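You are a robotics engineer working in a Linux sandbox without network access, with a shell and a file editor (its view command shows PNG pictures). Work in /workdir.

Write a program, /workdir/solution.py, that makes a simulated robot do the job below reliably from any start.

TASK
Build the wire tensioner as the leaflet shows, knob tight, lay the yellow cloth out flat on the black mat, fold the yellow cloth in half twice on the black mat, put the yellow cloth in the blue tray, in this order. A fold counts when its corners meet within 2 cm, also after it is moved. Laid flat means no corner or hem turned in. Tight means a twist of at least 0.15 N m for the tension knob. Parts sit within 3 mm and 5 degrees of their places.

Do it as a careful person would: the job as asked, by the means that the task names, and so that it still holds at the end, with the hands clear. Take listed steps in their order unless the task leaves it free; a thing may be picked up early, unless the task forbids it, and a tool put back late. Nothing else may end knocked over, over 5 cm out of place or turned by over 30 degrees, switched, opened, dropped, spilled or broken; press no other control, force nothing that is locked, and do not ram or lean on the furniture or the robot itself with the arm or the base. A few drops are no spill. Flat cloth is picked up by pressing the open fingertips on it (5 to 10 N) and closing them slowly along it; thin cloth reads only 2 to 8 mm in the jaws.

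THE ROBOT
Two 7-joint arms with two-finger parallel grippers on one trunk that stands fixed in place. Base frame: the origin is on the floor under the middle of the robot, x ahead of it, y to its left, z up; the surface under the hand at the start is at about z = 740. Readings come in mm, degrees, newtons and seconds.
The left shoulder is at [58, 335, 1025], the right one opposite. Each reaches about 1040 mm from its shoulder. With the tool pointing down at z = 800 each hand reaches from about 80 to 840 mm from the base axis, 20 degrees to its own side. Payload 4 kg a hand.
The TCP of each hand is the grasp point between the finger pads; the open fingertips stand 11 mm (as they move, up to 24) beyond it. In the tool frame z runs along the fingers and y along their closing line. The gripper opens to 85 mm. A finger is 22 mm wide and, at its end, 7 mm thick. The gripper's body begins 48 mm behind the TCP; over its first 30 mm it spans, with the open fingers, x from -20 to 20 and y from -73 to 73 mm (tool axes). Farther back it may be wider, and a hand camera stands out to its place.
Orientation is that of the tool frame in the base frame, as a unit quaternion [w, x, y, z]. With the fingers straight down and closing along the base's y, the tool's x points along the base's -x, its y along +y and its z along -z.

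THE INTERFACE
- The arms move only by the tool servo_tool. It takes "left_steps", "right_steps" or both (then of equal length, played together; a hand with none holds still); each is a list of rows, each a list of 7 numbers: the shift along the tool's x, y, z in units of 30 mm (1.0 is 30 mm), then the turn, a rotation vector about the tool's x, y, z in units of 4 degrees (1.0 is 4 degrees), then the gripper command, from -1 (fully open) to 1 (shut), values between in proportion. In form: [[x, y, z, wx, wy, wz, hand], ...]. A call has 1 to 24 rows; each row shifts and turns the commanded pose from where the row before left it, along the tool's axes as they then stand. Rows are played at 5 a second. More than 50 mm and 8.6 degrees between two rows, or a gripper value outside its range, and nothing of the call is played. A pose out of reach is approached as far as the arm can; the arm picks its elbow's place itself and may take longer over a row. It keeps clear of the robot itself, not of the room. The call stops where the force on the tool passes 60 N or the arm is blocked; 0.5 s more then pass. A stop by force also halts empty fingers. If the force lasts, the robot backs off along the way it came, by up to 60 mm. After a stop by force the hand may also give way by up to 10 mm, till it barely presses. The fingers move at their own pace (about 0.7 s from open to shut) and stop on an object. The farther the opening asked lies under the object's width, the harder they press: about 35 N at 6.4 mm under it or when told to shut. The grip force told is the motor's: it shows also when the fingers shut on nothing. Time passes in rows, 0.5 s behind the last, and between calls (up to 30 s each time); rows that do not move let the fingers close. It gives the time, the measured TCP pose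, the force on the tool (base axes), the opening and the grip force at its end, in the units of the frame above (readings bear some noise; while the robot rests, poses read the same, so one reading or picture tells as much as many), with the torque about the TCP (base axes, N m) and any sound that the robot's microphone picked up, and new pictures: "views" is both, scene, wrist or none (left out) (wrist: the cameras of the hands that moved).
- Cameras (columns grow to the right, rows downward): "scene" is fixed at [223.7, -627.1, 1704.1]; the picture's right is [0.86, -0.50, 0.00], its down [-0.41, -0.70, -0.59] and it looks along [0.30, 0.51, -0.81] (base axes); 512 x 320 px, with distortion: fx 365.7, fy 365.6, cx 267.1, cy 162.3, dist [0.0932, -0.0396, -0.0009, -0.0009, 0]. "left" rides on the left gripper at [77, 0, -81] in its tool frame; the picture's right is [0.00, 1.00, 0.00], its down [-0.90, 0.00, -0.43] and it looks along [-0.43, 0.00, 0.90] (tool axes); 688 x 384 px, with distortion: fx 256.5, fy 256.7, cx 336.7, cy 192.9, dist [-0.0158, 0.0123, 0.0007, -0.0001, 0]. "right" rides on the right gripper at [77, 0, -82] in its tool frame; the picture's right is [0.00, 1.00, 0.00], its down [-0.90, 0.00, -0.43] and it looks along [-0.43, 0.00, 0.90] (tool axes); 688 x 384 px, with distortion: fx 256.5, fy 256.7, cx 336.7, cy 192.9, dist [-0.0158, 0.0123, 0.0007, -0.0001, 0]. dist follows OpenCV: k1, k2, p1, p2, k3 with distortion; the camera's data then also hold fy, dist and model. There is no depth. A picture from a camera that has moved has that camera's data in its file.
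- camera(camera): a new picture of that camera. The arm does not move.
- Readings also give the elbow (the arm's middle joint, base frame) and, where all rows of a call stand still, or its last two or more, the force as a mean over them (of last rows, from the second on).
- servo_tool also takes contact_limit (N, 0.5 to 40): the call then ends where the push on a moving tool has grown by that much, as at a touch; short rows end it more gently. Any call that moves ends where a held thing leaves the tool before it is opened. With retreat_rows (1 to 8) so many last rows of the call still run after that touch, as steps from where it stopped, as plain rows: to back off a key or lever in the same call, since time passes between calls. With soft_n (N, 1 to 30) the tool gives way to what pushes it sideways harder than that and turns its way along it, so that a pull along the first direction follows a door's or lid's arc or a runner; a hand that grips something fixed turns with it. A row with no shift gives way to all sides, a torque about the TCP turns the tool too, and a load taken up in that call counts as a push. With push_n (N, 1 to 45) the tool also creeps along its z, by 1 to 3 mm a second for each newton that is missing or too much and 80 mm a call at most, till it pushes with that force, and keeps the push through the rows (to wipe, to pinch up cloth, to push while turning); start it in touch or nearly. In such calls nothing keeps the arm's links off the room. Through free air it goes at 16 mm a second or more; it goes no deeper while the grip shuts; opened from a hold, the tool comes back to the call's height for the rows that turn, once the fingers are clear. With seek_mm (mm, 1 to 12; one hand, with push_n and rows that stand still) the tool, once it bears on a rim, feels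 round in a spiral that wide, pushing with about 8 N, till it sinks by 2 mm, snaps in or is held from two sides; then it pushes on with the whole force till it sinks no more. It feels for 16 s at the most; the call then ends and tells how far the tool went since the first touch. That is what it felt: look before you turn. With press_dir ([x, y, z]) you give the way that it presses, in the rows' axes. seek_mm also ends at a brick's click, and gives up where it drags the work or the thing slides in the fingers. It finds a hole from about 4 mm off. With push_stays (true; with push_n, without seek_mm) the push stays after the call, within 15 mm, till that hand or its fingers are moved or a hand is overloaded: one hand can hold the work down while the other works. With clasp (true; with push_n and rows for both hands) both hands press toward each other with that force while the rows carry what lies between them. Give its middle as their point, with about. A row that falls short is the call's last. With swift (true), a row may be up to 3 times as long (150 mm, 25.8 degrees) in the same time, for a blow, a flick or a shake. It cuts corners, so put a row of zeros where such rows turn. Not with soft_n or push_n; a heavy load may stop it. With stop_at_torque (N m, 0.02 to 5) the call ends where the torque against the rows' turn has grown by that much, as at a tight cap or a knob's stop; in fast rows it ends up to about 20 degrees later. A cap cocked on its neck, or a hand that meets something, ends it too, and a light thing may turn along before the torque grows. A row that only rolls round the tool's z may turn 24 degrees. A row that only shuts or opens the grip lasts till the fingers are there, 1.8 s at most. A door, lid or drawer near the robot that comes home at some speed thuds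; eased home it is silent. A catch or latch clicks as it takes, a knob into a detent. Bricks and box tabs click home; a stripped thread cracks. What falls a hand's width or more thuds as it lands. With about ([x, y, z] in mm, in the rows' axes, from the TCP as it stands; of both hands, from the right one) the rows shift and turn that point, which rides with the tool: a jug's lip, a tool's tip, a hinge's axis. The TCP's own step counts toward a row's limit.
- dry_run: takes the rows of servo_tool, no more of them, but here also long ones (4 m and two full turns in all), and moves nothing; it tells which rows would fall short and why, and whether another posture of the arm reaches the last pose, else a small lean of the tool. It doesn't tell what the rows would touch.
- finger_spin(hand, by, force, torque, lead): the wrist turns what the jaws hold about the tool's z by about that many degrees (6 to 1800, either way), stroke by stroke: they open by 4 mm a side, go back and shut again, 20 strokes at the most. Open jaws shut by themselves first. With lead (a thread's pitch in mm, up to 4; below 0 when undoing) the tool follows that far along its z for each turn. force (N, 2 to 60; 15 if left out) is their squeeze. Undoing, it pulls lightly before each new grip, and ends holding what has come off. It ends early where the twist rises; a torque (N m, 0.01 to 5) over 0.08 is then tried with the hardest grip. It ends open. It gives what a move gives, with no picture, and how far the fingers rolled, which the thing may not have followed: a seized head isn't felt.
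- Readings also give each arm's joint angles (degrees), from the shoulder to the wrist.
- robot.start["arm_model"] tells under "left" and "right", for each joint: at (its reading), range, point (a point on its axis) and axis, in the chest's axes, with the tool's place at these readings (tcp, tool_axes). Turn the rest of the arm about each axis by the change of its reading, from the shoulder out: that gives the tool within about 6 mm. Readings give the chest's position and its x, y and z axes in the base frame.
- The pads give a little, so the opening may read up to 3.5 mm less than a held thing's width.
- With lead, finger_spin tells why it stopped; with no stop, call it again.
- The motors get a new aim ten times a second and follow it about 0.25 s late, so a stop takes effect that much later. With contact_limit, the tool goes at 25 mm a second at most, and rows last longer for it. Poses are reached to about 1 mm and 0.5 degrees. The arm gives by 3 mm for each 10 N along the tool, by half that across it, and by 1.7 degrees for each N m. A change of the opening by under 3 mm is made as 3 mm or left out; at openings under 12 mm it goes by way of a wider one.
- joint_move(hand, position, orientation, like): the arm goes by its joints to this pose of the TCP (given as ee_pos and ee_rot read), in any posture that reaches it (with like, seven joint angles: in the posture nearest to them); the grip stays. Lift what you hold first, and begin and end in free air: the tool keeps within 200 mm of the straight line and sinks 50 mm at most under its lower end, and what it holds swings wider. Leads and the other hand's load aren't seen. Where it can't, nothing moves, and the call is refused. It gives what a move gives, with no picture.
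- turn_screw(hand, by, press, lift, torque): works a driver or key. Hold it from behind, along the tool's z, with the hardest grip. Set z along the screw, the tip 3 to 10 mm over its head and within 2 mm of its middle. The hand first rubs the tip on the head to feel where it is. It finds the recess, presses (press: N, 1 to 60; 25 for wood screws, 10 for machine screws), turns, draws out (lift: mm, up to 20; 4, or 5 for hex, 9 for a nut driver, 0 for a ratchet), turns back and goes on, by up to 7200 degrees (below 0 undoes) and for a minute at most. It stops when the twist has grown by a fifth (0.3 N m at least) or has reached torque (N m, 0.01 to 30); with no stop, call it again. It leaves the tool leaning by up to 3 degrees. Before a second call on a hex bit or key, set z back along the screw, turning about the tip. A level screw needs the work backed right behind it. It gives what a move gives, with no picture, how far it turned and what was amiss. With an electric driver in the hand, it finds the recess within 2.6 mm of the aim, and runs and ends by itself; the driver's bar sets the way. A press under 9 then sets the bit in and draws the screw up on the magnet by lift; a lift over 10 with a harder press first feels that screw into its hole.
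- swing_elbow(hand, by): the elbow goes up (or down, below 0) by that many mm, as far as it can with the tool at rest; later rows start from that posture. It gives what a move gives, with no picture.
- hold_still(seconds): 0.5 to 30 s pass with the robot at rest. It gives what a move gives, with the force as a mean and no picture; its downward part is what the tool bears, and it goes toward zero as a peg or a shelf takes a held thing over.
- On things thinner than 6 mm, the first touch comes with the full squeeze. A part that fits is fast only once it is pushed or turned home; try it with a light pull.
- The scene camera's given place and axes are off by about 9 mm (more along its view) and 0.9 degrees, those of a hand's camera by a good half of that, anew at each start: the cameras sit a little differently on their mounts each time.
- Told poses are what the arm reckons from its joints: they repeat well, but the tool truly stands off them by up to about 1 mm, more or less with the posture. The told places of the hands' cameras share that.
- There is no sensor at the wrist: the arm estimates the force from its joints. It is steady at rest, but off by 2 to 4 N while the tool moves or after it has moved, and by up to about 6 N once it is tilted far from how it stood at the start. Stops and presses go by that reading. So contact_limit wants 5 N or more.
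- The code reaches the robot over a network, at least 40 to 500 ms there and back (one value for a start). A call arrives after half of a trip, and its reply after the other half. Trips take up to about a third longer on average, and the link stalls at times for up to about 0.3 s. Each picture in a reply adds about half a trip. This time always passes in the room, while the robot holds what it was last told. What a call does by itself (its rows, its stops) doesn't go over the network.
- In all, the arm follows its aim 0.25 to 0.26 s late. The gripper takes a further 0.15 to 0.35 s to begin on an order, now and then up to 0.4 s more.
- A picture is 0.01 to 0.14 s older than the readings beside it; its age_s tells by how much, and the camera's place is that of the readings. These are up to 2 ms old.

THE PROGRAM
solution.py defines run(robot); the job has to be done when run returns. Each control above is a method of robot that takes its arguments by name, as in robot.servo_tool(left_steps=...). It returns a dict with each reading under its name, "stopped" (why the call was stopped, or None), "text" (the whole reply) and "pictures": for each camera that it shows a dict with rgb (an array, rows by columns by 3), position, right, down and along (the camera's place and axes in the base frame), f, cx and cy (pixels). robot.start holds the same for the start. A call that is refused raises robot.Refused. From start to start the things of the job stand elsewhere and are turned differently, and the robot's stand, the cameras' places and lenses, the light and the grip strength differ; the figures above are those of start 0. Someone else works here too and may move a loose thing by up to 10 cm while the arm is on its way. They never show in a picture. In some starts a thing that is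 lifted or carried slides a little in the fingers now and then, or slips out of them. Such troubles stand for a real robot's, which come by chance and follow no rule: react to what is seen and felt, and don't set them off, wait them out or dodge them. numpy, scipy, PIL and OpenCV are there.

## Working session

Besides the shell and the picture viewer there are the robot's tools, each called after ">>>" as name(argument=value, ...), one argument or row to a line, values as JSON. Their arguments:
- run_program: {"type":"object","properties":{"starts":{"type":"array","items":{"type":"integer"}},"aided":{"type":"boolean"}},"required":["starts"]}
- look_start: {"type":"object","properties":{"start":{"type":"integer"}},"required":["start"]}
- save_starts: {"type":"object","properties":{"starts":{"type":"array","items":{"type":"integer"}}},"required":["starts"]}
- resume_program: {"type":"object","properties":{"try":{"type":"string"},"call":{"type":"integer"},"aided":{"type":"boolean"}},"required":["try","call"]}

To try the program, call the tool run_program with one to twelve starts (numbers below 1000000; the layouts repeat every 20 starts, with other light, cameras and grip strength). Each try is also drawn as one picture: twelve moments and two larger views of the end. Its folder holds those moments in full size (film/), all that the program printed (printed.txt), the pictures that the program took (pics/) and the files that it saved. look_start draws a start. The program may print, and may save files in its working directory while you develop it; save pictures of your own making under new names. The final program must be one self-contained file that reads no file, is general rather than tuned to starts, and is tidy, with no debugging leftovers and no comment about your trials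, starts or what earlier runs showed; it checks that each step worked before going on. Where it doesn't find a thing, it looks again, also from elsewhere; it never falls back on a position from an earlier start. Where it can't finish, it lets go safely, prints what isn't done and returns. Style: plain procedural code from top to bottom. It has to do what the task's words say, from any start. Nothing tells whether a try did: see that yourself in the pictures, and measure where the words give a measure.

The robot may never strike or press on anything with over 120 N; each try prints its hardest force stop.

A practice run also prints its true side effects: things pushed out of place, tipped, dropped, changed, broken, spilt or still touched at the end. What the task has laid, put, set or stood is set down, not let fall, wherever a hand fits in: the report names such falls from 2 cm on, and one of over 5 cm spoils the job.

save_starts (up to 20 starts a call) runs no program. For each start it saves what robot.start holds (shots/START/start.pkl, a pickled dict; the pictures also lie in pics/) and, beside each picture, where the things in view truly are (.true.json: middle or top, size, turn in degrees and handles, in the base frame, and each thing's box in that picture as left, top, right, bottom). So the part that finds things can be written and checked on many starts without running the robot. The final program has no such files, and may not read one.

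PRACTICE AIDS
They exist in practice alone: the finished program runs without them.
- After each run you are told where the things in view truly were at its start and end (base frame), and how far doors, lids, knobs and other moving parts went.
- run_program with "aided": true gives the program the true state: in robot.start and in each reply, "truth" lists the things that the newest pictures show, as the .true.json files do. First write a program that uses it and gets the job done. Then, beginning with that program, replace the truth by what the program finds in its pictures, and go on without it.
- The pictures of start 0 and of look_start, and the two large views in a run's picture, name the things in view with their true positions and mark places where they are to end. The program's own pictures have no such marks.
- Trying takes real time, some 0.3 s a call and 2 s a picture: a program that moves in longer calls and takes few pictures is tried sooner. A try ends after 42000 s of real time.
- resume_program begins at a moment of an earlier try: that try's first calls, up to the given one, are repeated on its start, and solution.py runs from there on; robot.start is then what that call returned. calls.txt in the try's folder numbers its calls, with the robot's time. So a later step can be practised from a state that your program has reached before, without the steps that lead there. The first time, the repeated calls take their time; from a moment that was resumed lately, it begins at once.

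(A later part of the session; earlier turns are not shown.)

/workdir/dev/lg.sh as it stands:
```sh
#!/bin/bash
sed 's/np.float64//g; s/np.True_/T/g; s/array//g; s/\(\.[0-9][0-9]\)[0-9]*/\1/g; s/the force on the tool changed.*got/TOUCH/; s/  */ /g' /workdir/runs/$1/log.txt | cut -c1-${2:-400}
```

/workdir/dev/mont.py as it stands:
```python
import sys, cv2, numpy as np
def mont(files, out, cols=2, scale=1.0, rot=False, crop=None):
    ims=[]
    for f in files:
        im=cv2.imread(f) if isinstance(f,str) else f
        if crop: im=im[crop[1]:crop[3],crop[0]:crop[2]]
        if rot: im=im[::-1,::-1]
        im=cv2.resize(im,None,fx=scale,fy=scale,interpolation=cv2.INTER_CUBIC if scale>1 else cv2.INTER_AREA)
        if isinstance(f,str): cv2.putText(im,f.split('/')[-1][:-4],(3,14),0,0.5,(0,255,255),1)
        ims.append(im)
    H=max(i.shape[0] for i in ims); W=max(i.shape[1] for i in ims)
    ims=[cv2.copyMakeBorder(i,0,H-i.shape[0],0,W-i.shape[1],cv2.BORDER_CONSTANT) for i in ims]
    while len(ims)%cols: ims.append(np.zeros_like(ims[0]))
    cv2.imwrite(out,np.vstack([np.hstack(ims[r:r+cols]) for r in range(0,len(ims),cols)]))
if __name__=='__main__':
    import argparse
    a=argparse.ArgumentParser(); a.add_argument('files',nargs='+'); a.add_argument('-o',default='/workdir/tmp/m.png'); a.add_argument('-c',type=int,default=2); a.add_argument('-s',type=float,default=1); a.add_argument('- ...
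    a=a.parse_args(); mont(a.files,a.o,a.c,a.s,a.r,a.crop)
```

>>> run_program(
  starts=[0,4,8,11,13,14,15,16,17,18,19,29],
  aided=true,
)

```text
start 0: the program ran to its end; ended at 518 s after 306 calls; force stops 0; side effects: none; picture: runs/015_start0/film.png
truly, at the start (base frame, mm): tensioner foot middle [398.0, -181.0, 791.0], turned -71.0 degrees; pressure disc middle [688.0, -153.0, 744.0], turned 79.0 degrees; felt pad middle [470.0, -303.0, 745.0], turned 131.0 degrees; felt pad middle [611.0, -285.0, 745.0], turned 156.0 degrees; pressure disc middle [634.0, -407.0, 744.0], turned 159.0 degrees; buffer sleeve middle [743.0, -267.0, 751.0], turned 164.0 degrees; thrust collar middle [453.0, -411.0, 744.0], turned 44.0 degrees; tension knob middle [607.0, -191.0, 748.0], turned -126.0 degrees; yellow cloth middle [811.0, 379.0, 760.0], its own corners [[813.0, 460.0, 781.0], [708.0, 413.0, 745.0], [788.0, 282.0, 776.0], [894.0, 334.0, 745.0]], 25% lying open; black mat top [545.0, 100.0, 742.0], turned -90.0 degrees; tray top [470.0, 471.0, 744.0], turned -89.0 degrees; blue tray middle [470.0, 471.0, 752.0], turned -89.0 degrees
truly, at the end (base frame, mm): tensioner foot middle [398.0, -181.0, 791.0], turned -72.0 degrees; pressure disc middle [399.0, -181.0, 766.0], turned 73.0 degrees; felt pad middle [398.0, -181.0, 775.0], turned 139.0 degrees; felt pad middle [399.0, -181.0, 785.0], turned 153.0 degrees; pressure disc middle [399.0, -181.0, 794.0], turned 154.0 degrees; buffer sleeve middle [398.0, -181.0, 809.0], turned 161.0 degrees; thrust collar middle [399.0, -181.0, 824.0], turned 40.0 degrees; tension knob middle [398.0, -181.0, 837.0], turned 162.0 degrees; yellow cloth middle [811.0, 379.0, 760.0], its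 own corners [[813.0, 460.0, 781.0], [708.0, 413.0, 745.0], [788.0, 282.0, 776.0], [894.0, 334.0, 745.0]], 25% lying open; black mat top [545.0, 100.0, 742.0], turned -90.0 degrees; tray top [470.0, 471.0, 744.0], turned -89.0 degrees; blue tray middle [470.0, 471.0, 752.0], turned -89.0 degrees

start 4: the program ran to its end; ended at 580 s after 302 calls; force stops 0; side effects: none; picture: runs/015_start4/film.png
truly, at the start (base frame, mm): tensioner foot middle [449.0, -151.0, 793.0], turned -47.0 degrees; pressure disc middle [615.0, -355.0, 744.0], turned 159.0 degrees; felt pad middle [322.0, -369.0, 745.0], turned 55.0 degrees; felt pad middle [251.0, -208.0, 745.0], turned -72.0 degrees; pressure disc middle [372.0, -280.0, 744.0], turned -3.0 degrees; buffer sleeve middle [503.0, -319.0, 751.0], turned 49.0 degrees; thrust collar middle [314.0, -231.0, 744.0], turned -3.0 degrees; tension knob middle [619.0, -211.0, 748.0], turned 51.0 degrees; yellow cloth middle [699.0, 408.0, 760.0], its own corners [[774.0, 438.0, 781.0], [691.0, 516.0, 745.0], [601.0, 392.0, 776.0], [690.0, 315.0, 745.0]], 25% lying open; black mat top [445.0, 100.0, 742.0], turned -90.0 degrees; tray top [351.0, 457.0, 744.0], turned -91.0 degrees; blue tray middle [351.0, 457.0, 752.0], turned -91.0 degrees; tensioner leaflet middle [800.0, -258.0, 873.0], turned -87.0 degrees
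truly, at the end (base frame, mm): tensioner foot middle [448.0, -146.0, 793.0], turned -57.0 degrees; pressure disc middle [448.0, -146.0, 795.0], turned 151.0 degrees; felt pad middle [448.0, -145.0, 776.0], turned 46.0 degrees; felt pad middle [448.0, -146.0, 786.0], turned -81.0 degrees; pressure disc middle [448.0, -145.0, 767.0], turned -13.0 degrees; buffer sleeve middle [448.0, -147.0, 810.0], turned 40.0 degrees; thrust collar middle [449.0, -147.0, 826.0], turned -13.0 degrees; tension knob middle [448.0, -147.0, 838.0], turned 8.0 degrees; yellow cloth middle [699.0, 408.0, 760.0], its own corners [[774.0, 438.0, 781.0], [691.0, 516.0, 745.0], [601.0, 392.0, 776.0], [690.0, 315.0, 745.0]], 25% lying open; black mat top [445.0, 100.0, 742.0], turned -90.0 degrees; tray top [351.0, 457.0, 744.0], turned -91.0 degrees; blue tray middle [351.0, 457.0, 752.0], turned -91.0 degrees; tensioner leaflet middle [800.0, -258.0, 873.0], turned -87.0 degrees; white tub middle [699.0, 410.0, 760.0], turned -127.0 degrees

start 8: the program ran to its end; ended at 245 s after 173 calls; force stops 0; side effects: none; picture: runs/015_start8/film.png
truly, at the start (base frame, mm): tensioner foot middle [299.0, -270.0, 791.0], turned 57.0 degrees; pressure disc middle [535.0, -383.0, 744.0], turned -142.0 degrees; felt pad middle [616.0, -297.0, 745.0], turned -73.0 degrees; felt pad middle [419.0, -187.0, 746.0], turned 84.0 degrees; pressure disc middle [332.0, -376.0, 744.0], turned -38.0 degrees; buffer sleeve middle [493.0, -266.0, 751.0], turned 159.0 degrees; thrust collar middle [358.0, -438.0, 744.0], turned 125.0 degrees; tension knob middle [493.0, -190.0, 748.0], turned 89.0 degrees; yellow cloth middle [733.0, 326.0, 760.0], its own corners [[756.0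, 403.0, 781.0], [643.0, 388.0, 745.0], [684.0, 240.0, 776.0], [799.0, 260.0, 745.0]], 25% lying open; black mat top [445.0, 50.0, 742.0], turned -90.0 degrees; tray top [369.0, 403.0, 744.0], turned -91.0 degrees; tensioner leaflet middle [791.0, -278.0, 873.0], turned -96.0 degrees; blue tray middle [369.0, 403.0, 752.0], turned -91.0 degrees
truly, at the end (base frame, mm): tensioner foot middle [299.0, -271.0, 791.0], turned 57.0 degrees; pressure disc middle [535.0, -383.0, 744.0], turned -142.0 degrees; felt pad middle [299.0, -271.0, 775.0], turned -78.0 degrees; felt pad middle [350.0, -250.0, 757.0], turned 57.0 degrees; pressure disc middle [299.0, -271.0, 766.0], turned 30.0 degrees; buffer sleeve middle [493.0, -266.0, 751.0], turned 159.0 degrees; thrust collar middle [358.0, -438.0, 744.0], turned 125.0 degrees; tension knob middle [493.0, -190.0, 748.0], turned 89.0 degrees; yellow cloth middle [733.0, 326.0, 760.0], its own corners [[756.0, 403.0, 781.0], [643.0, 388.0, 745.0], [684.0, 240.0, 776.0], [799.0, 260.0, 745.0]], 25% lying open; black mat top [445.0, 50.0, 742.0], turned -90.0 degrees; tray top [369.0, 403.0, 744.0], turned -91.0 degrees; blue tray middle [369.0, 403.0, 752.0], turned -91.0 degrees; tensioner leaflet middle [791.0, -278.0, 873.0], turned -96.0 degrees
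the felt pad could not be found and picked up

start 11: the program ran to its end; ended at 534 s after 312 calls; force stops 0; side effects: none; picture: runs/015_start11/film.png
truly, at the start (base frame, mm): tensioner foot middle [377.0, -185.0, 793.0], turned 1.0 degrees; pressure disc middle [500.0, -486.0, 744.0], turned 14.0 degrees; felt pad middle [464.0, -330.0, 745.0], turned 40.0 degrees; felt pad middle [308.0, -296.0, 745.0], turned -94.0 degrees; pressure disc middle [470.0, -114.0, 746.0], turned 4.0 degrees; buffer sleeve middle [507.0, -191.0, 751.0], turned 63.0 degrees; thrust collar middle [348.0, -447.0, 744.0], turned 102.0 degrees; tension knob middle [540.0, -365.0, 748.0], turned 173.0 degrees; yellow cloth middle [688.0, 352.0, 760.0], its own corners [[736.0, 417.0, 781.0], [624.0, 439.0, 745.0], [613.0, 286.0, 776.0], [730.0, 268.0, 745.0]], 25% lying open; black mat top [445.0, 50.0, 742.0], turned -90.0 degrees; tray top [378.0, 431.0, 744.0], turned -87.0 degrees; white tub middle [687.0, 353.0, 760.0], turned -95.0 degrees; tensioner leaflet middle [786.0, -353.0, 873.0], turned -97.0 degrees; blue tray middle [378.0, 431.0, 752.0], turned -87.0 degrees
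truly, at the end (base frame, mm): tensioner foot middle [375.0, -186.0, 793.0], turned -28.0 degrees; pressure disc middle [375.0, -186.0, 795.0], turned 25.0 degrees; felt pad middle [375.0, -185.0, 777.0], turned 31.0 degrees; felt pad middle [375.0, -186.0, 786.0], turned -113.0 degrees; pressure disc middle [375.0, -185.0, 768.0], turned -17.0 degrees; buffer sleeve middle [375.0, -187.0, 810.0], turned 78.0 degrees; thrust collar middle [375.0, -187.0, 826.0], turned 112.0 degrees; tension knob middle [375.0, -187.0, 838.0], turned 119.0 degrees; yellow cloth middle [688.0, 352.0, 760.0], its own corners [[736.0, 417.0, 781.0], [624.0, 439.0, 745.0], [613.0, 286.0, 776.0], [730.0, 268.0, 745.0]], 25% lying open; black mat top [445.0, 50.0, 742.0], turned -90.0 degrees; tray top [378.0, 431.0, 744.0], turned -87.0 degrees; blue tray middle [378.0, 431.0, 752.0], turned -87.0 degrees; tensioner leaflet middle [786.0, -353.0, 873.0], turned -97.0 degrees; white tub middle [687.0, 353.0, 760.0], turned -95.0 degrees

start 13: the program ran to its end; ended at 803 s after 421 calls; force stops 0; side effects: tn knob is still touched; picture: runs/015_start13/film.png
truly, at the start (base frame, mm): tensioner foot middle [551.0, -276.0, 791.0], turned 122.0 degrees; pressure disc middle [424.0, -169.0, 744.0], turned 81.0 degrees; felt pad middle [355.0, -140.0, 745.0], turned -130.0 degrees; felt pad middle [510.0, -389.0, 745.0], turned 39.0 degrees; pressure disc middle [271.0, -157.0, 744.0], turned 4.0 degrees; buffer sleeve middle [372.0, -198.0, 751.0], turned 7.0 degrees; thrust collar middle [437.0, -300.0, 744.0], turned -31.0 degrees; tension knob middle [420.0, -361.0, 748.0], turned -113.0 degrees; yellow cloth middle [720.0, 406.0, 760.0], its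 own corners [[746.0, 483.0, 781.0], [632.0, 470.0, 745.0], [669.0, 321.0, 776.0], [785.0, 339.0, 745.0]], 24% lying open; black mat top [445.0, 100.0, 742.0], turned -90.0 degrees; tray top [371.0, 449.0, 744.0], turned -98.0 degrees; tensioner leaflet middle [780.0, -209.0, 873.0], turned -99.0 degrees; blue tray middle [371.0, 449.0, 752.0], turned -98.0 degrees
truly, at the end (base frame, mm): tensioner foot middle [551.0, -275.0, 791.0], turned 121.0 degrees; pressure disc middle [551.0, -275.0, 794.0], turned 44.0 degrees; felt pad middle [551.0, -275.0, 775.0], turned -134.0 degrees; felt pad middle [551.0, -275.0, 785.0], turned 44.0 degrees; pressure disc middle [551.0, -275.0, 766.0], turned 6.0 degrees; buffer sleeve middle [551.0, -275.0, 809.0], turned 121.0 degrees; thrust collar middle [551.0, -275.0, 824.0], turned -31.0 degrees; tension knob middle [551.0, -275.0, 837.0], turned -144.0 degrees; yellow cloth middle [720.0, 406.0, 760.0], its own corners [[746.0, 483.0, 781.0], [632.0, 470.0, 745.0], [669.0, 321.0, 776.0], [785.0, 339.0, 745.0]], 24% lying open; black mat top [445.0, 100.0, 742.0], turned -90.0 degrees; tensioner leaflet middle [780.0, -209.0, 873.0], turned -99.0 degrees; blue tray middle [371.0, 449.0, 752.0], turned -98.0 degrees
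the knob is not tight

start 14: the program ran to its end; ended at 592 s after 301 calls; force stops 0; side effects: none; picture: runs/015_start14/film.png
truly, at the start (base frame, mm): tensioner foot middle [469.0, -342.0, 791.0], turned -137.0 degrees; pressure disc middle [577.0, -414.0, 744.0], turned 88.0 degrees; felt pad middle [513.0, -531.0, 745.0], turned 113.0 degrees; felt pad middle [735.0, -361.0, 745.0], turned 47.0 degrees; pressure disc middle [594.0, -339.0, 744.0], turned -137.0 degrees; buffer sleeve middle [679.0, -408.0, 751.0], turned -51.0 degrees; thrust collar middle [675.0, -245.0, 744.0], turned 8.0 degrees; tension knob middle [735.0, -263.0, 748.0], turned -120.0 degrees; yellow cloth middle [756.0, 369.0, 760.0], its own corners [[794.0, 441.0, 781.0], [679.0, 446.0, 745.0], [692.0, 293.0, 776.0], [810.0, 292.0, 745.0]], 25% lying open; black mat top [595.0, 0.0, 742.0], turned -90.0 degrees; tray top [526.0, 374.0, 744.0], turned -86.0 degrees; blue tray middle [526.0, 374.0, 752.0], turned -86.0 degrees
truly, at the end (base frame, mm): tensioner foot middle [471.0, -342.0, 791.0], turned -138.0 degrees; pressure disc middle [471.0, -342.0, 766.0], turned 84.0 degrees; felt pad middle [471.0, -342.0, 775.0], turned 118.0 degrees; felt pad middle [471.0, -342.0, 785.0], turned 50.0 degrees; pressure disc middle [471.0, -342.0, 794.0], turned -135.0 degrees; buffer sleeve middle [471.0, -342.0, 809.0], turned -50.0 degrees; thrust collar middle [471.0, -342.0, 824.0], turned 29.0 degrees; tension knob middle [471.0, -342.0, 837.0], turned -172.0 degrees; yellow cloth middle [756.0, 369.0, 760.0], its own corners [[794.0, 441.0, 781.0], [679.0, 446.0, 745.0], [692.0, 293.0, 776.0], [810.0, 292.0, 745.0]], 25% lying open; black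 mat top [595.0, 0.0, 742.0], turned -90.0 degrees; tray top [526.0, 374.0, 744.0], turned -86.0 degrees; blue tray middle [526.0, 374.0, 752.0], turned -86.0 degrees

start 15: the program ran to its end; ended at 519 s after 299 calls; force stops 0; side effects: none; picture: runs/015_start15/film.png
truly, at the start (base frame, mm): tensioner foot middle [311.0, -273.0, 793.0], turned -67.0 degrees; pressure disc middle [297.0, -438.0, 744.0], turned 42.0 degrees; felt pad middle [401.0, -449.0, 745.0], turned 71.0 degrees; felt pad middle [575.0, -293.0, 745.0], turned -100.0 degrees; pressure disc middle [495.0, -333.0, 744.0], turned -114.0 degrees; buffer sleeve middle [505.0, -233.0, 751.0], turned -129.0 degrees; thrust collar middle [410.0, -293.0, 744.0], turned -27.0 degrees; tension knob middle [604.0, -419.0, 748.0], turned 144.0 degrees; yellow cloth middle [691.0, 329.0, 760.0], its own corners [[744.0, 391.0, 781.0], [634.0, 421.0, 745.0], [612.0, 269.0, 776.0], [727.0, 243.0, 745.0]], 24% lying open; black mat top [445.0, 0.0, 742.0], turned -90.0 degrees; tray top [378.0, 378.0, 744.0], turned -87.0 degrees; blue tray middle [378.0, 378.0, 752.0], turned -87.0 degrees; tensioner leaflet middle [777.0, -443.0, 873.0], turned -97.0 degrees
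truly, at the end (base frame, mm): tensioner foot middle [312.0, -272.0, 793.0], turned -67.0 degrees; pressure disc middle [312.0, -272.0, 795.0], turned 44.0 degrees; felt pad middle [312.0, -272.0, 786.0], turned 69.0 degrees; felt pad middle [312.0, -272.0, 776.0], turned -99.0 degrees; pressure disc middle [312.0, -271.0, 767.0], turned -112.0 degrees; buffer sleeve middle [313.0, -272.0, 810.0], turned -128.0 degrees; thrust collar middle [313.0, -273.0, 825.0], turned 44.0 degrees; tension knob middle [312.0, -273.0, 838.0], turned 114.0 degrees; yellow cloth middle [691.0, 329.0, 760.0], its own corners [[744.0, 391.0, 781.0], [634.0, 421.0, 745.0], [612.0, 269.0, 776.0], [727.0, 243.0, 745.0]], 24% lying open; black mat top [445.0, 0.0, 742.0], turned -90.0 degrees; tray top [378.0, 378.0, 744.0], turned -87.0 degrees; blue tray middle [378.0, 378.0, 752.0], turned -87.0 degrees

start 16: the program ran to its end; ended at 506 s after 329 calls; force stops 0; side effects: none; picture: runs/015_start16/film.png
truly, at the start (base frame, mm): tensioner foot middle [290.0, -242.0, 793.0], turned -170.0 degrees; pressure disc middle [613.0, -270.0, 744.0], turned 158.0 degrees; felt pad middle [445.0, -384.0, 745.0], turned -32.0 degrees; felt pad middle [276.0, -416.0, 745.0], turned 69.0 degrees; pressure disc middle [490.0, -249.0, 744.0], turned 120.0 degrees; buffer sleeve middle [577.0, -331.0, 751.0], turned 101.0 degrees; thrust collar middle [549.0, -277.0, 744.0], turned -5.0 degrees; tension knob middle [386.0, -297.0, 748.0], turned 92.0 degrees; yellow cloth middle [632.0, 363.0, 760.0], its own corners [[704.0, 399.0, 781.0], [615.0, 470.0, 745.0], [536.0, 339.0, 776.0], [630.0, 269.0, 745.0]], 25% lying open; black mat top [445.0, 0.0,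 742.0], turned -90.0 degrees; tray top [358.0, 389.0, 744.0], turned -95.0 degrees; white tub middle [631.0, 364.0, 760.0], turned -122.0 degrees; blue tray middle [358.0, 389.0, 752.0], turned -95.0 degrees
truly, at the end (base frame, mm): tensioner foot middle [289.0, -240.0, 793.0], turned 174.0 degrees; pressure disc middle [289.0, -240.0, 795.0], turned 101.0 degrees; felt pad middle [290.0, -240.0, 776.0], turned -53.0 degrees; felt pad middle [290.0, -240.0, 786.0], turned 53.0 degrees; pressure disc middle [290.0, -239.0, 767.0], turned 98.0 degrees; buffer sleeve middle [289.0, -241.0, 810.0], turned 83.0 degrees; tension knob middle [289.0, -241.0, 838.0], turned 29.0 degrees; yellow cloth middle [632.0, 363.0, 760.0], its own corners [[704.0, 399.0, 781.0], [615.0, 470.0, 745.0], [536.0, 339.0, 776.0], [630.0, 269.0, 745.0]], 25% lying open; black mat top [445.0, 0.0, 742.0], turned -90.0 degrees; tray top [358.0, 389.0, 744.0], turned -95.0 degrees; blue tray middle [358.0, 389.0, 752.0], turned -95.0 degrees; white tub middle [631.0, 364.0, 760.0], turned -122.0 degrees

start 17: the program ran to its end; ended at 526 s after 296 calls; force stops 0; side effects: none; picture: runs/015_start17/film.png
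truly, at the start (base frame, mm): tensioner foot middle [304.0, -254.0, 793.0], turned -117.0 degrees; pressure disc middle [509.0, -240.0, 744.0], turned 166.0 degrees; felt pad middle [461.0, -403.0, 745.0], turned 151.0 degrees; felt pad middle [374.0, -502.0, 745.0], turned 114.0 degrees; pressure disc middle [359.0, -368.0, 744.0], turned 151.0 degrees; buffer sleeve middle [528.0, -341.0, 751.0], turned -96.0 degrees; thrust collar middle [570.0, -413.0, 744.0], turned -173.0 degrees; tension knob middle [478.0, -315.0, 748.0], turned -139.0 degrees; yellow cloth middle [632.0, 329.0, 760.0], its own corners [[674.0, 398.0, 781.0], [561.0, 411.0, 745.0], [564.0, 257.0, 776.0], [681.0, 249.0, 745.0]], 24% lying open; black mat top [445.0, 0.0, 742.0], turned -90.0 degrees; tray top [356.0, 356.0, 744.0], turned -87.0 degrees; blue tray middle [356.0, 356.0, 752.0], turned -87.0 degrees; tensioner leaflet middle [795.0, -451.0, 873.0], turned -83.0 degrees; white tub middle [631.0, 330.0, 760.0], turned -90.0 degrees
truly, at the end (base frame, mm): tensioner foot middle [303.0, -254.0, 793.0], turned -134.0 degrees; pressure disc middle [303.0, -253.0, 767.0], turned 150.0 degrees; felt pad middle [302.0, -253.0, 786.0], turned 137.0 degrees; felt pad middle [303.0, -253.0, 776.0], turned 100.0 degrees; pressure disc middle [303.0, -254.0, 795.0], turned 137.0 degrees; buffer sleeve middle [303.0, -254.0, 810.0], turned -170.0 degrees; thrust collar middle [303.0, -254.0, 825.0], turned 173.0 degrees; tension knob middle [303.0, -255.0, 838.0], turned 134.0 degrees; yellow cloth middle [632.0, 329.0, 760.0], its own corners [[674.0, 398.0, 781.0], [561.0, 411.0, 745.0], [564.0, 257.0, 776.0], [681.0, 249.0, 745.0]], 24% lying open; black mat top [445.0, 0.0,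 742.0], turned -90.0 degrees; tray top [356.0, 356.0, 744.0], turned -87.0 degrees; blue tray middle [356.0, 356.0, 752.0], turned -87.0 degrees; white tub middle [631.0, 330.0, 760.0], turned -90.0 degrees

start 18: the program ran to its end; ended at 470 s after 302 calls; force stops 0; side effects: none; picture: runs/015_start18/film.png
truly, at the start (base frame, mm): tensioner foot middle [370.0, -182.0, 791.0], turned 68.0 degrees; pressure disc middle [404.0, -379.0, 744.0], turned 67.0 degrees; felt pad middle [647.0, -147.0, 745.0], turned -157.0 degrees; felt pad middle [656.0, -221.0, 745.0], turned 103.0 degrees; pressure disc middle [505.0, -141.0, 744.0], turned -20.0 degrees; buffer sleeve middle [511.0, -238.0, 751.0], turned -123.0 degrees; thrust collar middle [559.0, -203.0, 744.0], turned 25.0 degrees; tension knob middle [510.0, -309.0, 748.0], turned -134.0 degrees; yellow cloth middle [691.0, 430.0, 760.0], its own corners [[734.0, 499.0, 781.0], [621.0, 513.0, 745.0], [622.0, 360.0, 776.0], [739.0, 350.0, 745.0]], 25% lying open; black mat top [495.0, 100.0, 742.0], turned -90.0 degrees; tray top [417.0, 484.0, 744.0], turned -91.0 degrees; blue tray middle [417.0, 484.0, 752.0], turned -91.0 degrees; white tub middle [690.0, 431.0, 760.0], turned -91.0 degrees
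truly, at the end (base frame, mm): tensioner foot middle [370.0, -182.0, 791.0], turned 68.0 degrees; pressure disc middle [370.0, -182.0, 794.0], turned 62.0 degrees; felt pad middle [370.0, -181.0, 785.0], turned -157.0 degrees; felt pad middle [370.0, -182.0, 775.0], turned 110.0 degrees; pressure disc middle [370.0, -182.0, 766.0], turned -23.0 degrees; buffer sleeve middle [370.0, -181.0, 809.0], turned -125.0 degrees; thrust collar middle [370.0, -182.0, 824.0], turned 21.0 degrees; tension knob middle [370.0, -182.0, 837.0], turned -174.0 degrees; yellow cloth middle [691.0, 430.0, 760.0], its own corners [[734.0, 499.0, 781.0], [621.0, 513.0, 745.0], [622.0, 360.0, 776.0], [739.0, 350.0, 745.0]], 25% lying open; black mat top [495.0, 100.0, 742.0], turned -90.0 degrees; tray top [417.0, 484.0, 744.0], turned -91.0 degrees; blue tray middle [417.0, 484.0, 752.0], turned -91.0 degrees; white tub middle [690.0, 431.0, 760.0], turned -91.0 degrees

start 19: the program ran to its end; ended at 457 s after 293 calls; force stops 0; side effects: none; picture: runs/015_start19/film.png
truly, at the start (base frame, mm): tensioner foot middle [384.0, -288.0, 791.0], turned -42.0 degrees; pressure disc middle [331.0, -391.0, 744.0], turned 88.0 degrees; felt pad middle [546.0, -353.0, 745.0], turned -71.0 degrees; felt pad middle [337.0, -467.0, 745.0], turned -81.0 degrees; pressure disc middle [633.0, -472.0, 744.0], turned 1.0 degrees; buffer sleeve middle [452.0, -411.0, 751.0], turned -80.0 degrees; thrust collar middle [487.0, -337.0, 744.0], turned -123.0 degrees; tension knob middle [501.0, -258.0, 748.0], turned 170.0 degrees; yellow cloth middle [621.0, 359.0, 760.0], its own corners [[642.0, 438.0, 781.0], [530.0, 418.0, 745.0], [576.0, 271.0, 776.0], [690.0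, 296.0, 745.0]], 24% lying open; black mat top [445.0, 0.0, 742.0], turned -90.0 degrees; tray top [368.0, 369.0, 744.0], turned -86.0 degrees; tensioner leaflet middle [799.0, -282.0, 873.0], turned -83.0 degrees; blue tray middle [368.0, 369.0, 752.0], turned -86.0 degrees
truly, at the end (base frame, mm): tensioner foot middle [383.0, -288.0, 791.0], turned -56.0 degrees; pressure disc middle [383.0, -288.0, 766.0], turned 75.0 degrees; felt pad middle [383.0, -287.0, 775.0], turned -87.0 degrees; felt pad middle [383.0, -287.0, 785.0], turned -87.0 degrees; pressure disc middle [383.0, -287.0, 794.0], turned -15.0 degrees; buffer sleeve middle [383.0, -288.0, 809.0], turned -97.0 degrees; tension knob middle [383.0, -288.0, 837.0], turned 83.0 degrees; yellow cloth middle [621.0, 359.0, 760.0], its own corners [[642.0, 438.0, 781.0], [530.0, 418.0, 745.0], [576.0, 271.0, 776.0], [690.0, 296.0, 745.0]], 24% lying open; black mat top [445.0, 0.0, 742.0], turned -90.0 degrees; tray top [368.0, 369.0, 744.0], turned -86.0 degrees; blue tray middle [368.0, 369.0, 752.0], turned -86.0 degrees; white tub middle [620.0, 360.0, 760.0], turned -73.0 degrees; tensioner leaflet middle [799.0, -282.0, 873.0], turned -83.0 degrees

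start 29: the program ran to its end; ended at 453 s after 299 calls; force stops 0; side effects: none; picture: runs/015_start29/film.png
truly, at the start (base frame, mm): tensioner foot middle [307.0, -328.0, 793.0], turned -114.0 degrees; pressure disc middle [574.0, -379.0, 744.0], turned -83.0 degrees; felt pad middle [567.0, -441.0, 745.0], turned 128.0 degrees; felt pad middle [344.0, -442.0, 745.0], turned 28.0 degrees; pressure disc middle [482.0, -363.0, 744.0], turned -120.0 degrees; buffer sleeve middle [570.0, -521.0, 751.0], turned -25.0 degrees; thrust collar middle [432.0, -520.0, 744.0], turned 115.0 degrees; tension knob middle [344.0, -547.0, 748.0], turned 75.0 degrees; yellow cloth middle [635.0, 286.0, 760.0], its own corners [[691.0, 345.0, 781.0], [583.0, 381.0, 745.0], [553.0, 231.0, 776.0], [666.0, 198.0, 745.0]], 24% lying open; black mat top [445.0, -50.0, 742.0], turned -90.0 degrees; tray top [368.0, 315.0, 744.0], turned -93.0 degrees; tensioner leaflet middle [800.0, -455.0, 873.0], turned -80.0 degrees; blue tray middle [368.0, 315.0, 752.0], turned -93.0 degrees
truly, at the end (base frame, mm): tensioner foot middle [308.0, -328.0, 793.0], turned -115.0 degrees; pressure disc middle [308.0, -328.0, 795.0], turned -89.0 degrees; felt pad middle [308.0, -328.0, 786.0], turned 122.0 degrees; felt pad middle [308.0, -327.0, 776.0], turned 22.0 degrees; pressure disc middle [308.0, -328.0, 767.0], turned -131.0 degrees; buffer sleeve middle [308.0, -328.0, 810.0], turned -31.0 degrees; thrust collar middle [308.0, -328.0, 825.0], turned 109.0 degrees; tension knob middle [308.0, -328.0, 838.0], turned 34.0 degrees; yellow cloth middle [635.0, 286.0, 760.0], its own corners [[691.0, 345.0, 781.0], [583.0, 381.0, 745.0], [553.0, 231.0,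 776.0], [666.0, 198.0, 745.0]], 24% lying open; black mat top [445.0, -50.0, 742.0], turned -90.0 degrees; tray top [368.0, 315.0, 744.0], turned -93.0 degrees; blue tray middle [368.0, 315.0, 752.0], turned -93.0 degrees; white tub middle [634.0, 287.0, 760.0], turned -102.0 degrees
```

```bash
cd /workdir/dev; for i in 0 4 8 11 13 14 15 16 17 18 19 29; do echo "== $i"; ./lg.sh 015_start$i 110 | grep -E '!!|seek|TROUBLE|DONE|twist|enter True|forced' | grep -v 'it sank' | sed 's/^\[[0-9]*|[0-9]*|/[/' | tr '\n' ';'; echo; done
```

```text
== 0
[s52] enter True 1.21 [ 2. -1.9 1.1];[s52] seek 7.94 [-1.7 0.3 6.7];[s54] twist 0.41;[s55] DONE;[s56] forced 168.0 -71.0 34.5;[s57] forced 165.0 -71.0 34.7;[s58] forced 165.0 -71.0 34.8;[s59] forced 165.0 -71.0 35.1;[s60] forced 163.0 -72.0 35.1;[s61] forced 162.0 -72.0 34.8;
== 4
[s53] twist 0.54;[s54] DONE;[s55] forced 19.0 -49.0 31.1;[s56] forced 18.0 -50.0 27.7;[s57] forced 12.0 -54.0 30.2;[s58] forced 12.0 -54.0 30.4;[s59] forced 10.0 -55.0 27.2;[s60] forced 8.0 -57.0 30.4;
== 8
[s30] !! heard:thud stopped in row 5 (right hand): the held thing left the tool; the commanded pose is;[s55] TROUBLE the felt pad could not be found and picked up;
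== 11
[s44] enter True 0.06 [ 0.6 -0.6 -0.6];[s44] seek 23.40 [-3.4 -0.8 23.3];[s54] enter True 0.06 [-0.8 0.2 -0.6];[s54] seek 6.69 [-2.4 -0.6 6.6];[s55] twist 0.32;[s56] DONE;[s57] forced 170.0 1.0 40.0;[s58] forced 162.0 1.0 39.9;[s59] forced 148.0 -5.0 39.7;[s60] forced 134.0 -15.0 39.9;[s61] forced 121.0 -26.0 39.9;[s62] forced 119.0 -28.0 40.1;
== 13
[s36] enter True 3.90 [-0.1 1.4 1.8];[s48] enter True 3.77 [0.8 1.6 1.5];[s58] enter True 1.59 [0.4 1. 0.3];[s58] seek 46.09 [-0.7 -1.1 44.5];[s69] twist 0.15;[s69] twist 0.25;[s69] twist 0.22;[s69] twist 0.2;[s69] twist 0.18;[s69] twist 0.17;[s69] twist 0.0;[s69] TROUBLE the knob is not tight;
== 14
[s45] enter True 2.39 [ 0.1 -0.9 4.8];[s45] seek 46.60 [-0. -0.5 44.2];[s55] enter True 0.20 [-0.8 0.6 1.6];[s55] seek 7.10 [-1.6 -1.6 6.9];[s56] twist 0.46;[s57] DONE;[s58] forced -171.0 -138.0 26.2;[s59] forced -171.0 -138.0 26.1;[s60] forced -171.0 -138.0 26.1;[s61] forced -171.0 -138.0 26.0;[s62] forced -172.0 -138.0 25.7;[s63] forced -172.0 -138.0 26.3;
== 15
[s22] enter True -2.70 [-0.7 0.9 -0.3];[s22] seek 72.96 [ 2.4 0.6 75.7];[s53] twist 0.08;[s53] twist 0.39;[s54] DONE;[s55] forced 125.0 -66.0 24.6;[s56] forced 117.0 -66.0 24.4;[s57] forced 116.0 -67.0 24.7;[s58] forced 116.0 -67.0 24.8;[s59] forced 115.0 -67.0 25.1;[s60] forced 114.0 -67.0 25.4;
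== 16
[s32] !! stopped in row 1 (right hand): the held thing left the tool; the commanded pose is now the me;[s36] !! stopped in row 1 (right hand): the held thing left the tool; the commanded pose is now the me;[s53] enter True 1.61 [ 0.4 -0.3 0.1];[s53] seek 44.88 [ 0.1 -0.3 43.3];[s64] twist 0.63;[s65] DONE;[s66] forced 46.0 -172.0 38.9;[s67] forced 46.0 -172.0 38.9;[s68] forced 38.0 -178.0 39.0;[s69] forced 32.0 177.0 38.5;[s70] forced 32.0 177.0 38.6;[s71] forced 29.0 174.0 39.1;
== 17
[s52] enter True -0.68 [-0.1 1.1 0.7];[s52] seek 5.83 [-2.7 -0.2 6.5];[s53] twist 0.39;[s54] DONE;[s55] forced 178.0 -116.0 39.3;[s56] forced 173.0 -117.0 39.4;[s57] forced 173.0 -117.0 39.9;[s58] forced 162.0 -118.0 39.9;[s59] forced 148.0 -124.0 39.6;[s60] forced 134.0 -134.0 40.0;
== 18
[s22] enter True 3.48 [-0.4 -0.3 0.3];[s35] !! heard:thud stopped in row 3 (right hand): the held thing left the tool; the commanded pose is;[s56] twist 0.33;[s57] DONE;[s58] forced -173.0 68.0 21.5;[s59] forced -173.0 68.0 21.9;[s60] forced -173.0 68.0 22.2;[s61] forced -174.0 68.0 21.8;[s62] forced -174.0 68.0 22.1;[s63] forced -174.0 68.0 21.5;
== 19
[s53] twist 0.5;[s54] DONE;[s55] forced 124.0 -42.0 37.1;[s56] forced 111.0 -43.0 36.6;[s57] forced 97.0 -48.0 36.3;[s58] forced 84.0 -55.0 36.9;[s59] forced 83.0 -56.0 36.8;[s60] forced 83.0 -56.0 36.4;
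== 29
[s53] twist 0.64;[s54] DONE;[s55] forced 35.0 -114.0 26.6;[s56] forced 35.0 -114.0 27.3;[s57] forced 34.0 -114.0 26.6;[s58] forced 34.0 -114.0 26.8;[s59] forced 34.0 -114.0 26.9;[s60] forced 34.0 -115.0 26.7;
```

```bash
cd /workdir/dev; ./lg.sh 015_start13 130 | grep -E 'gripped|knob|stroke|twist' | tail -42 | cut -d']' -f2- | head -36; ./lg.sh 015_start16 150 | grep -B1 -A1 'held thing'; ls ../runs/015_start8/*.png | sed -n 33,40p; python3 mont.py ../runs/015_start8/s03[1-5]*.png ../runs/015_start13/s069*.png -c 3 -s 0.7
```

```text
 twist 0.15
 knob [-0.3 1.3 0.1 0.2 0.2 0.2] 33.6 [2.2 2.8 0.8] -0.02
 stroke False 24 2225 [ 550. -274.2 848.6] [-0.4 3.2 10.3] 0.18
 stroke False 191 2416 [ 550.6 -274.7 824.3] [1.2 0.1 7.3] 0.28
 knob [ 0.7 0.3 -0.6 0. -0.1 -0.5] 33.6 [ 1.1 2.5 -0.1] 0.0
 stroke True 3 2419 [ 550.4 -275.7 851. ] [ 0.2 -0.1 0.6] -0.18
 stroke True 20 2439 [ 550.2 -274.8 847.8] [0.9 1.3 0.7] -0.13
 stroke True 1 2440 [ 550.2 -274.6 847.6] [-1. 1.9 0.7] -0.18
 stroke False 17 2457 [ 550.2 -274.7 844.6] [-1.6 1.2 7.9] 0.32
 twist 0.25
 knob [0.1 0.3 0. 0.2 0.2 0.2] 33.6 [-0.6 1.4 0.8] -0.06
 stroke False 24 2481 [ 550.3 -275.4 848.9] [0.2 1. 8. ] 0.21
 stroke False 191 2672 [ 550.5 -275.5 823.4] [0.6 1. 4.4] 0.4
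 knob [-0. 0.3 0.8 0. 0. -0.3] 33.6 [1.5 3.7 0.8] -0.08
 stroke True 4 2676 [ 550.7 -275.6 852.7] [2.4 0.6 0.8] -0.22
 stroke True 23 2698 [ 549.7 -273.9 849.1] [2.1 1.6 0.2] -0.14
 stroke True 1 2699 [ 549.7 -273.6 848.8] [0.2 2.6 0.7] -0.09
 stroke False 17 2716 [ 550.4 -274. 845.9] [-1.8 1.8 8. ] 0.21
 twist 0.22
 knob [ 0.4 -0.1 0.1 0. 0.2 -0.2] 33.6 [-0.7 2.6 2.5] 0.0
 stroke False 24 2740 [ 550.7 -276. 849.6] [1.1 1. 8.4] -0.06
 stroke True 3 2744 [ 550.7 -276.3 848.1] [ 1.7 -0.7 1.4] -0.02
 stroke True 1 2745 [ 550.3 -276.2 847.7] [ 1. 0.5 -0.4] -0.14
 stroke False 17 2762 [ 550. -275.7 844.4] [-2.3 1.7 9.2] 0.13
 twist 0.2
 knob [-0.1 0.5 -0.4 -0.1 0.4 0.2] 33.6 [-0.7 1.5 -0.3] -0.05
 stroke False 24 2786 [ 550.7 -276.4 847.8] [-1.8 -0.4 7.9] 0.06
 stroke True 6 2792 [ 551. -278.2 846.7] [1.4 0.4 1.1] -0.15
 stroke True 0 2792 [ 550.6 -276.9 846.7] [0.1 2.6 0.1] -0.02
 stroke False 18 2809 [ 550.2 -278.4 843.8] [-4.3 0.6 8.8] 0.27
 twist 0.18
 knob [ 0.5 0.6 0.3 -0.1 -0.1 0.4] 33.6 [-0.2 2.9 0.3] -0.05
 stroke True 1 2811 [ 550.7 -275.1 853. ] [0.7 2.3 0. ] -0.19
 stroke False 17 2828 [ 550.3 -275.5 849.1] [-1.9 -0.5 8.4] 0.14
 twist 0.17
 knob [ 0.3 0.6 0. -0.1 0.3 0.2] 33.1 [0.6 3.3 0.2] -0.08
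[136|122|s32] gripped felt pad 28.1 14.4 [-0.2 -0.9 0.5 -0.5 0.1 -0.1] [0.8 0.1 0.1]
[137|123|s32] !! stopped in row 1 (right hand): the held thing left the tool; the commanded pose is now the measured one
[141|127|s34] rim felt pad [-0.2 -0.5 0. ] 0.85
--
[150|135|s36] rim felt pad [-0.1 -0.1 0. ] 0.85
[154|137|s36] !! stopped in row 1 (right hand): the held thing left the tool; the commanded pose is now the measured one
[154|137|s36] gripped felt pad 31.2 13.5 [-0.6 -0.2 -0.5 -0.2 -0.4 0.2] [ 0.7 0. -0.1]
../runs/015_start8/s032_r_on_stack.png
../runs/015_start8/s033_r_on_stack.png
../runs/015_start8/s034_r_search_table.png
../runs/015_start8/s035_r_search_table.png
../runs/015_start8/s036_r_search_table.png
../runs/015_start8/s037_r_search_table.png
../runs/015_start8/s038_r_inspect_part.png
../runs/015_start8/s039_r_take_part.png
```

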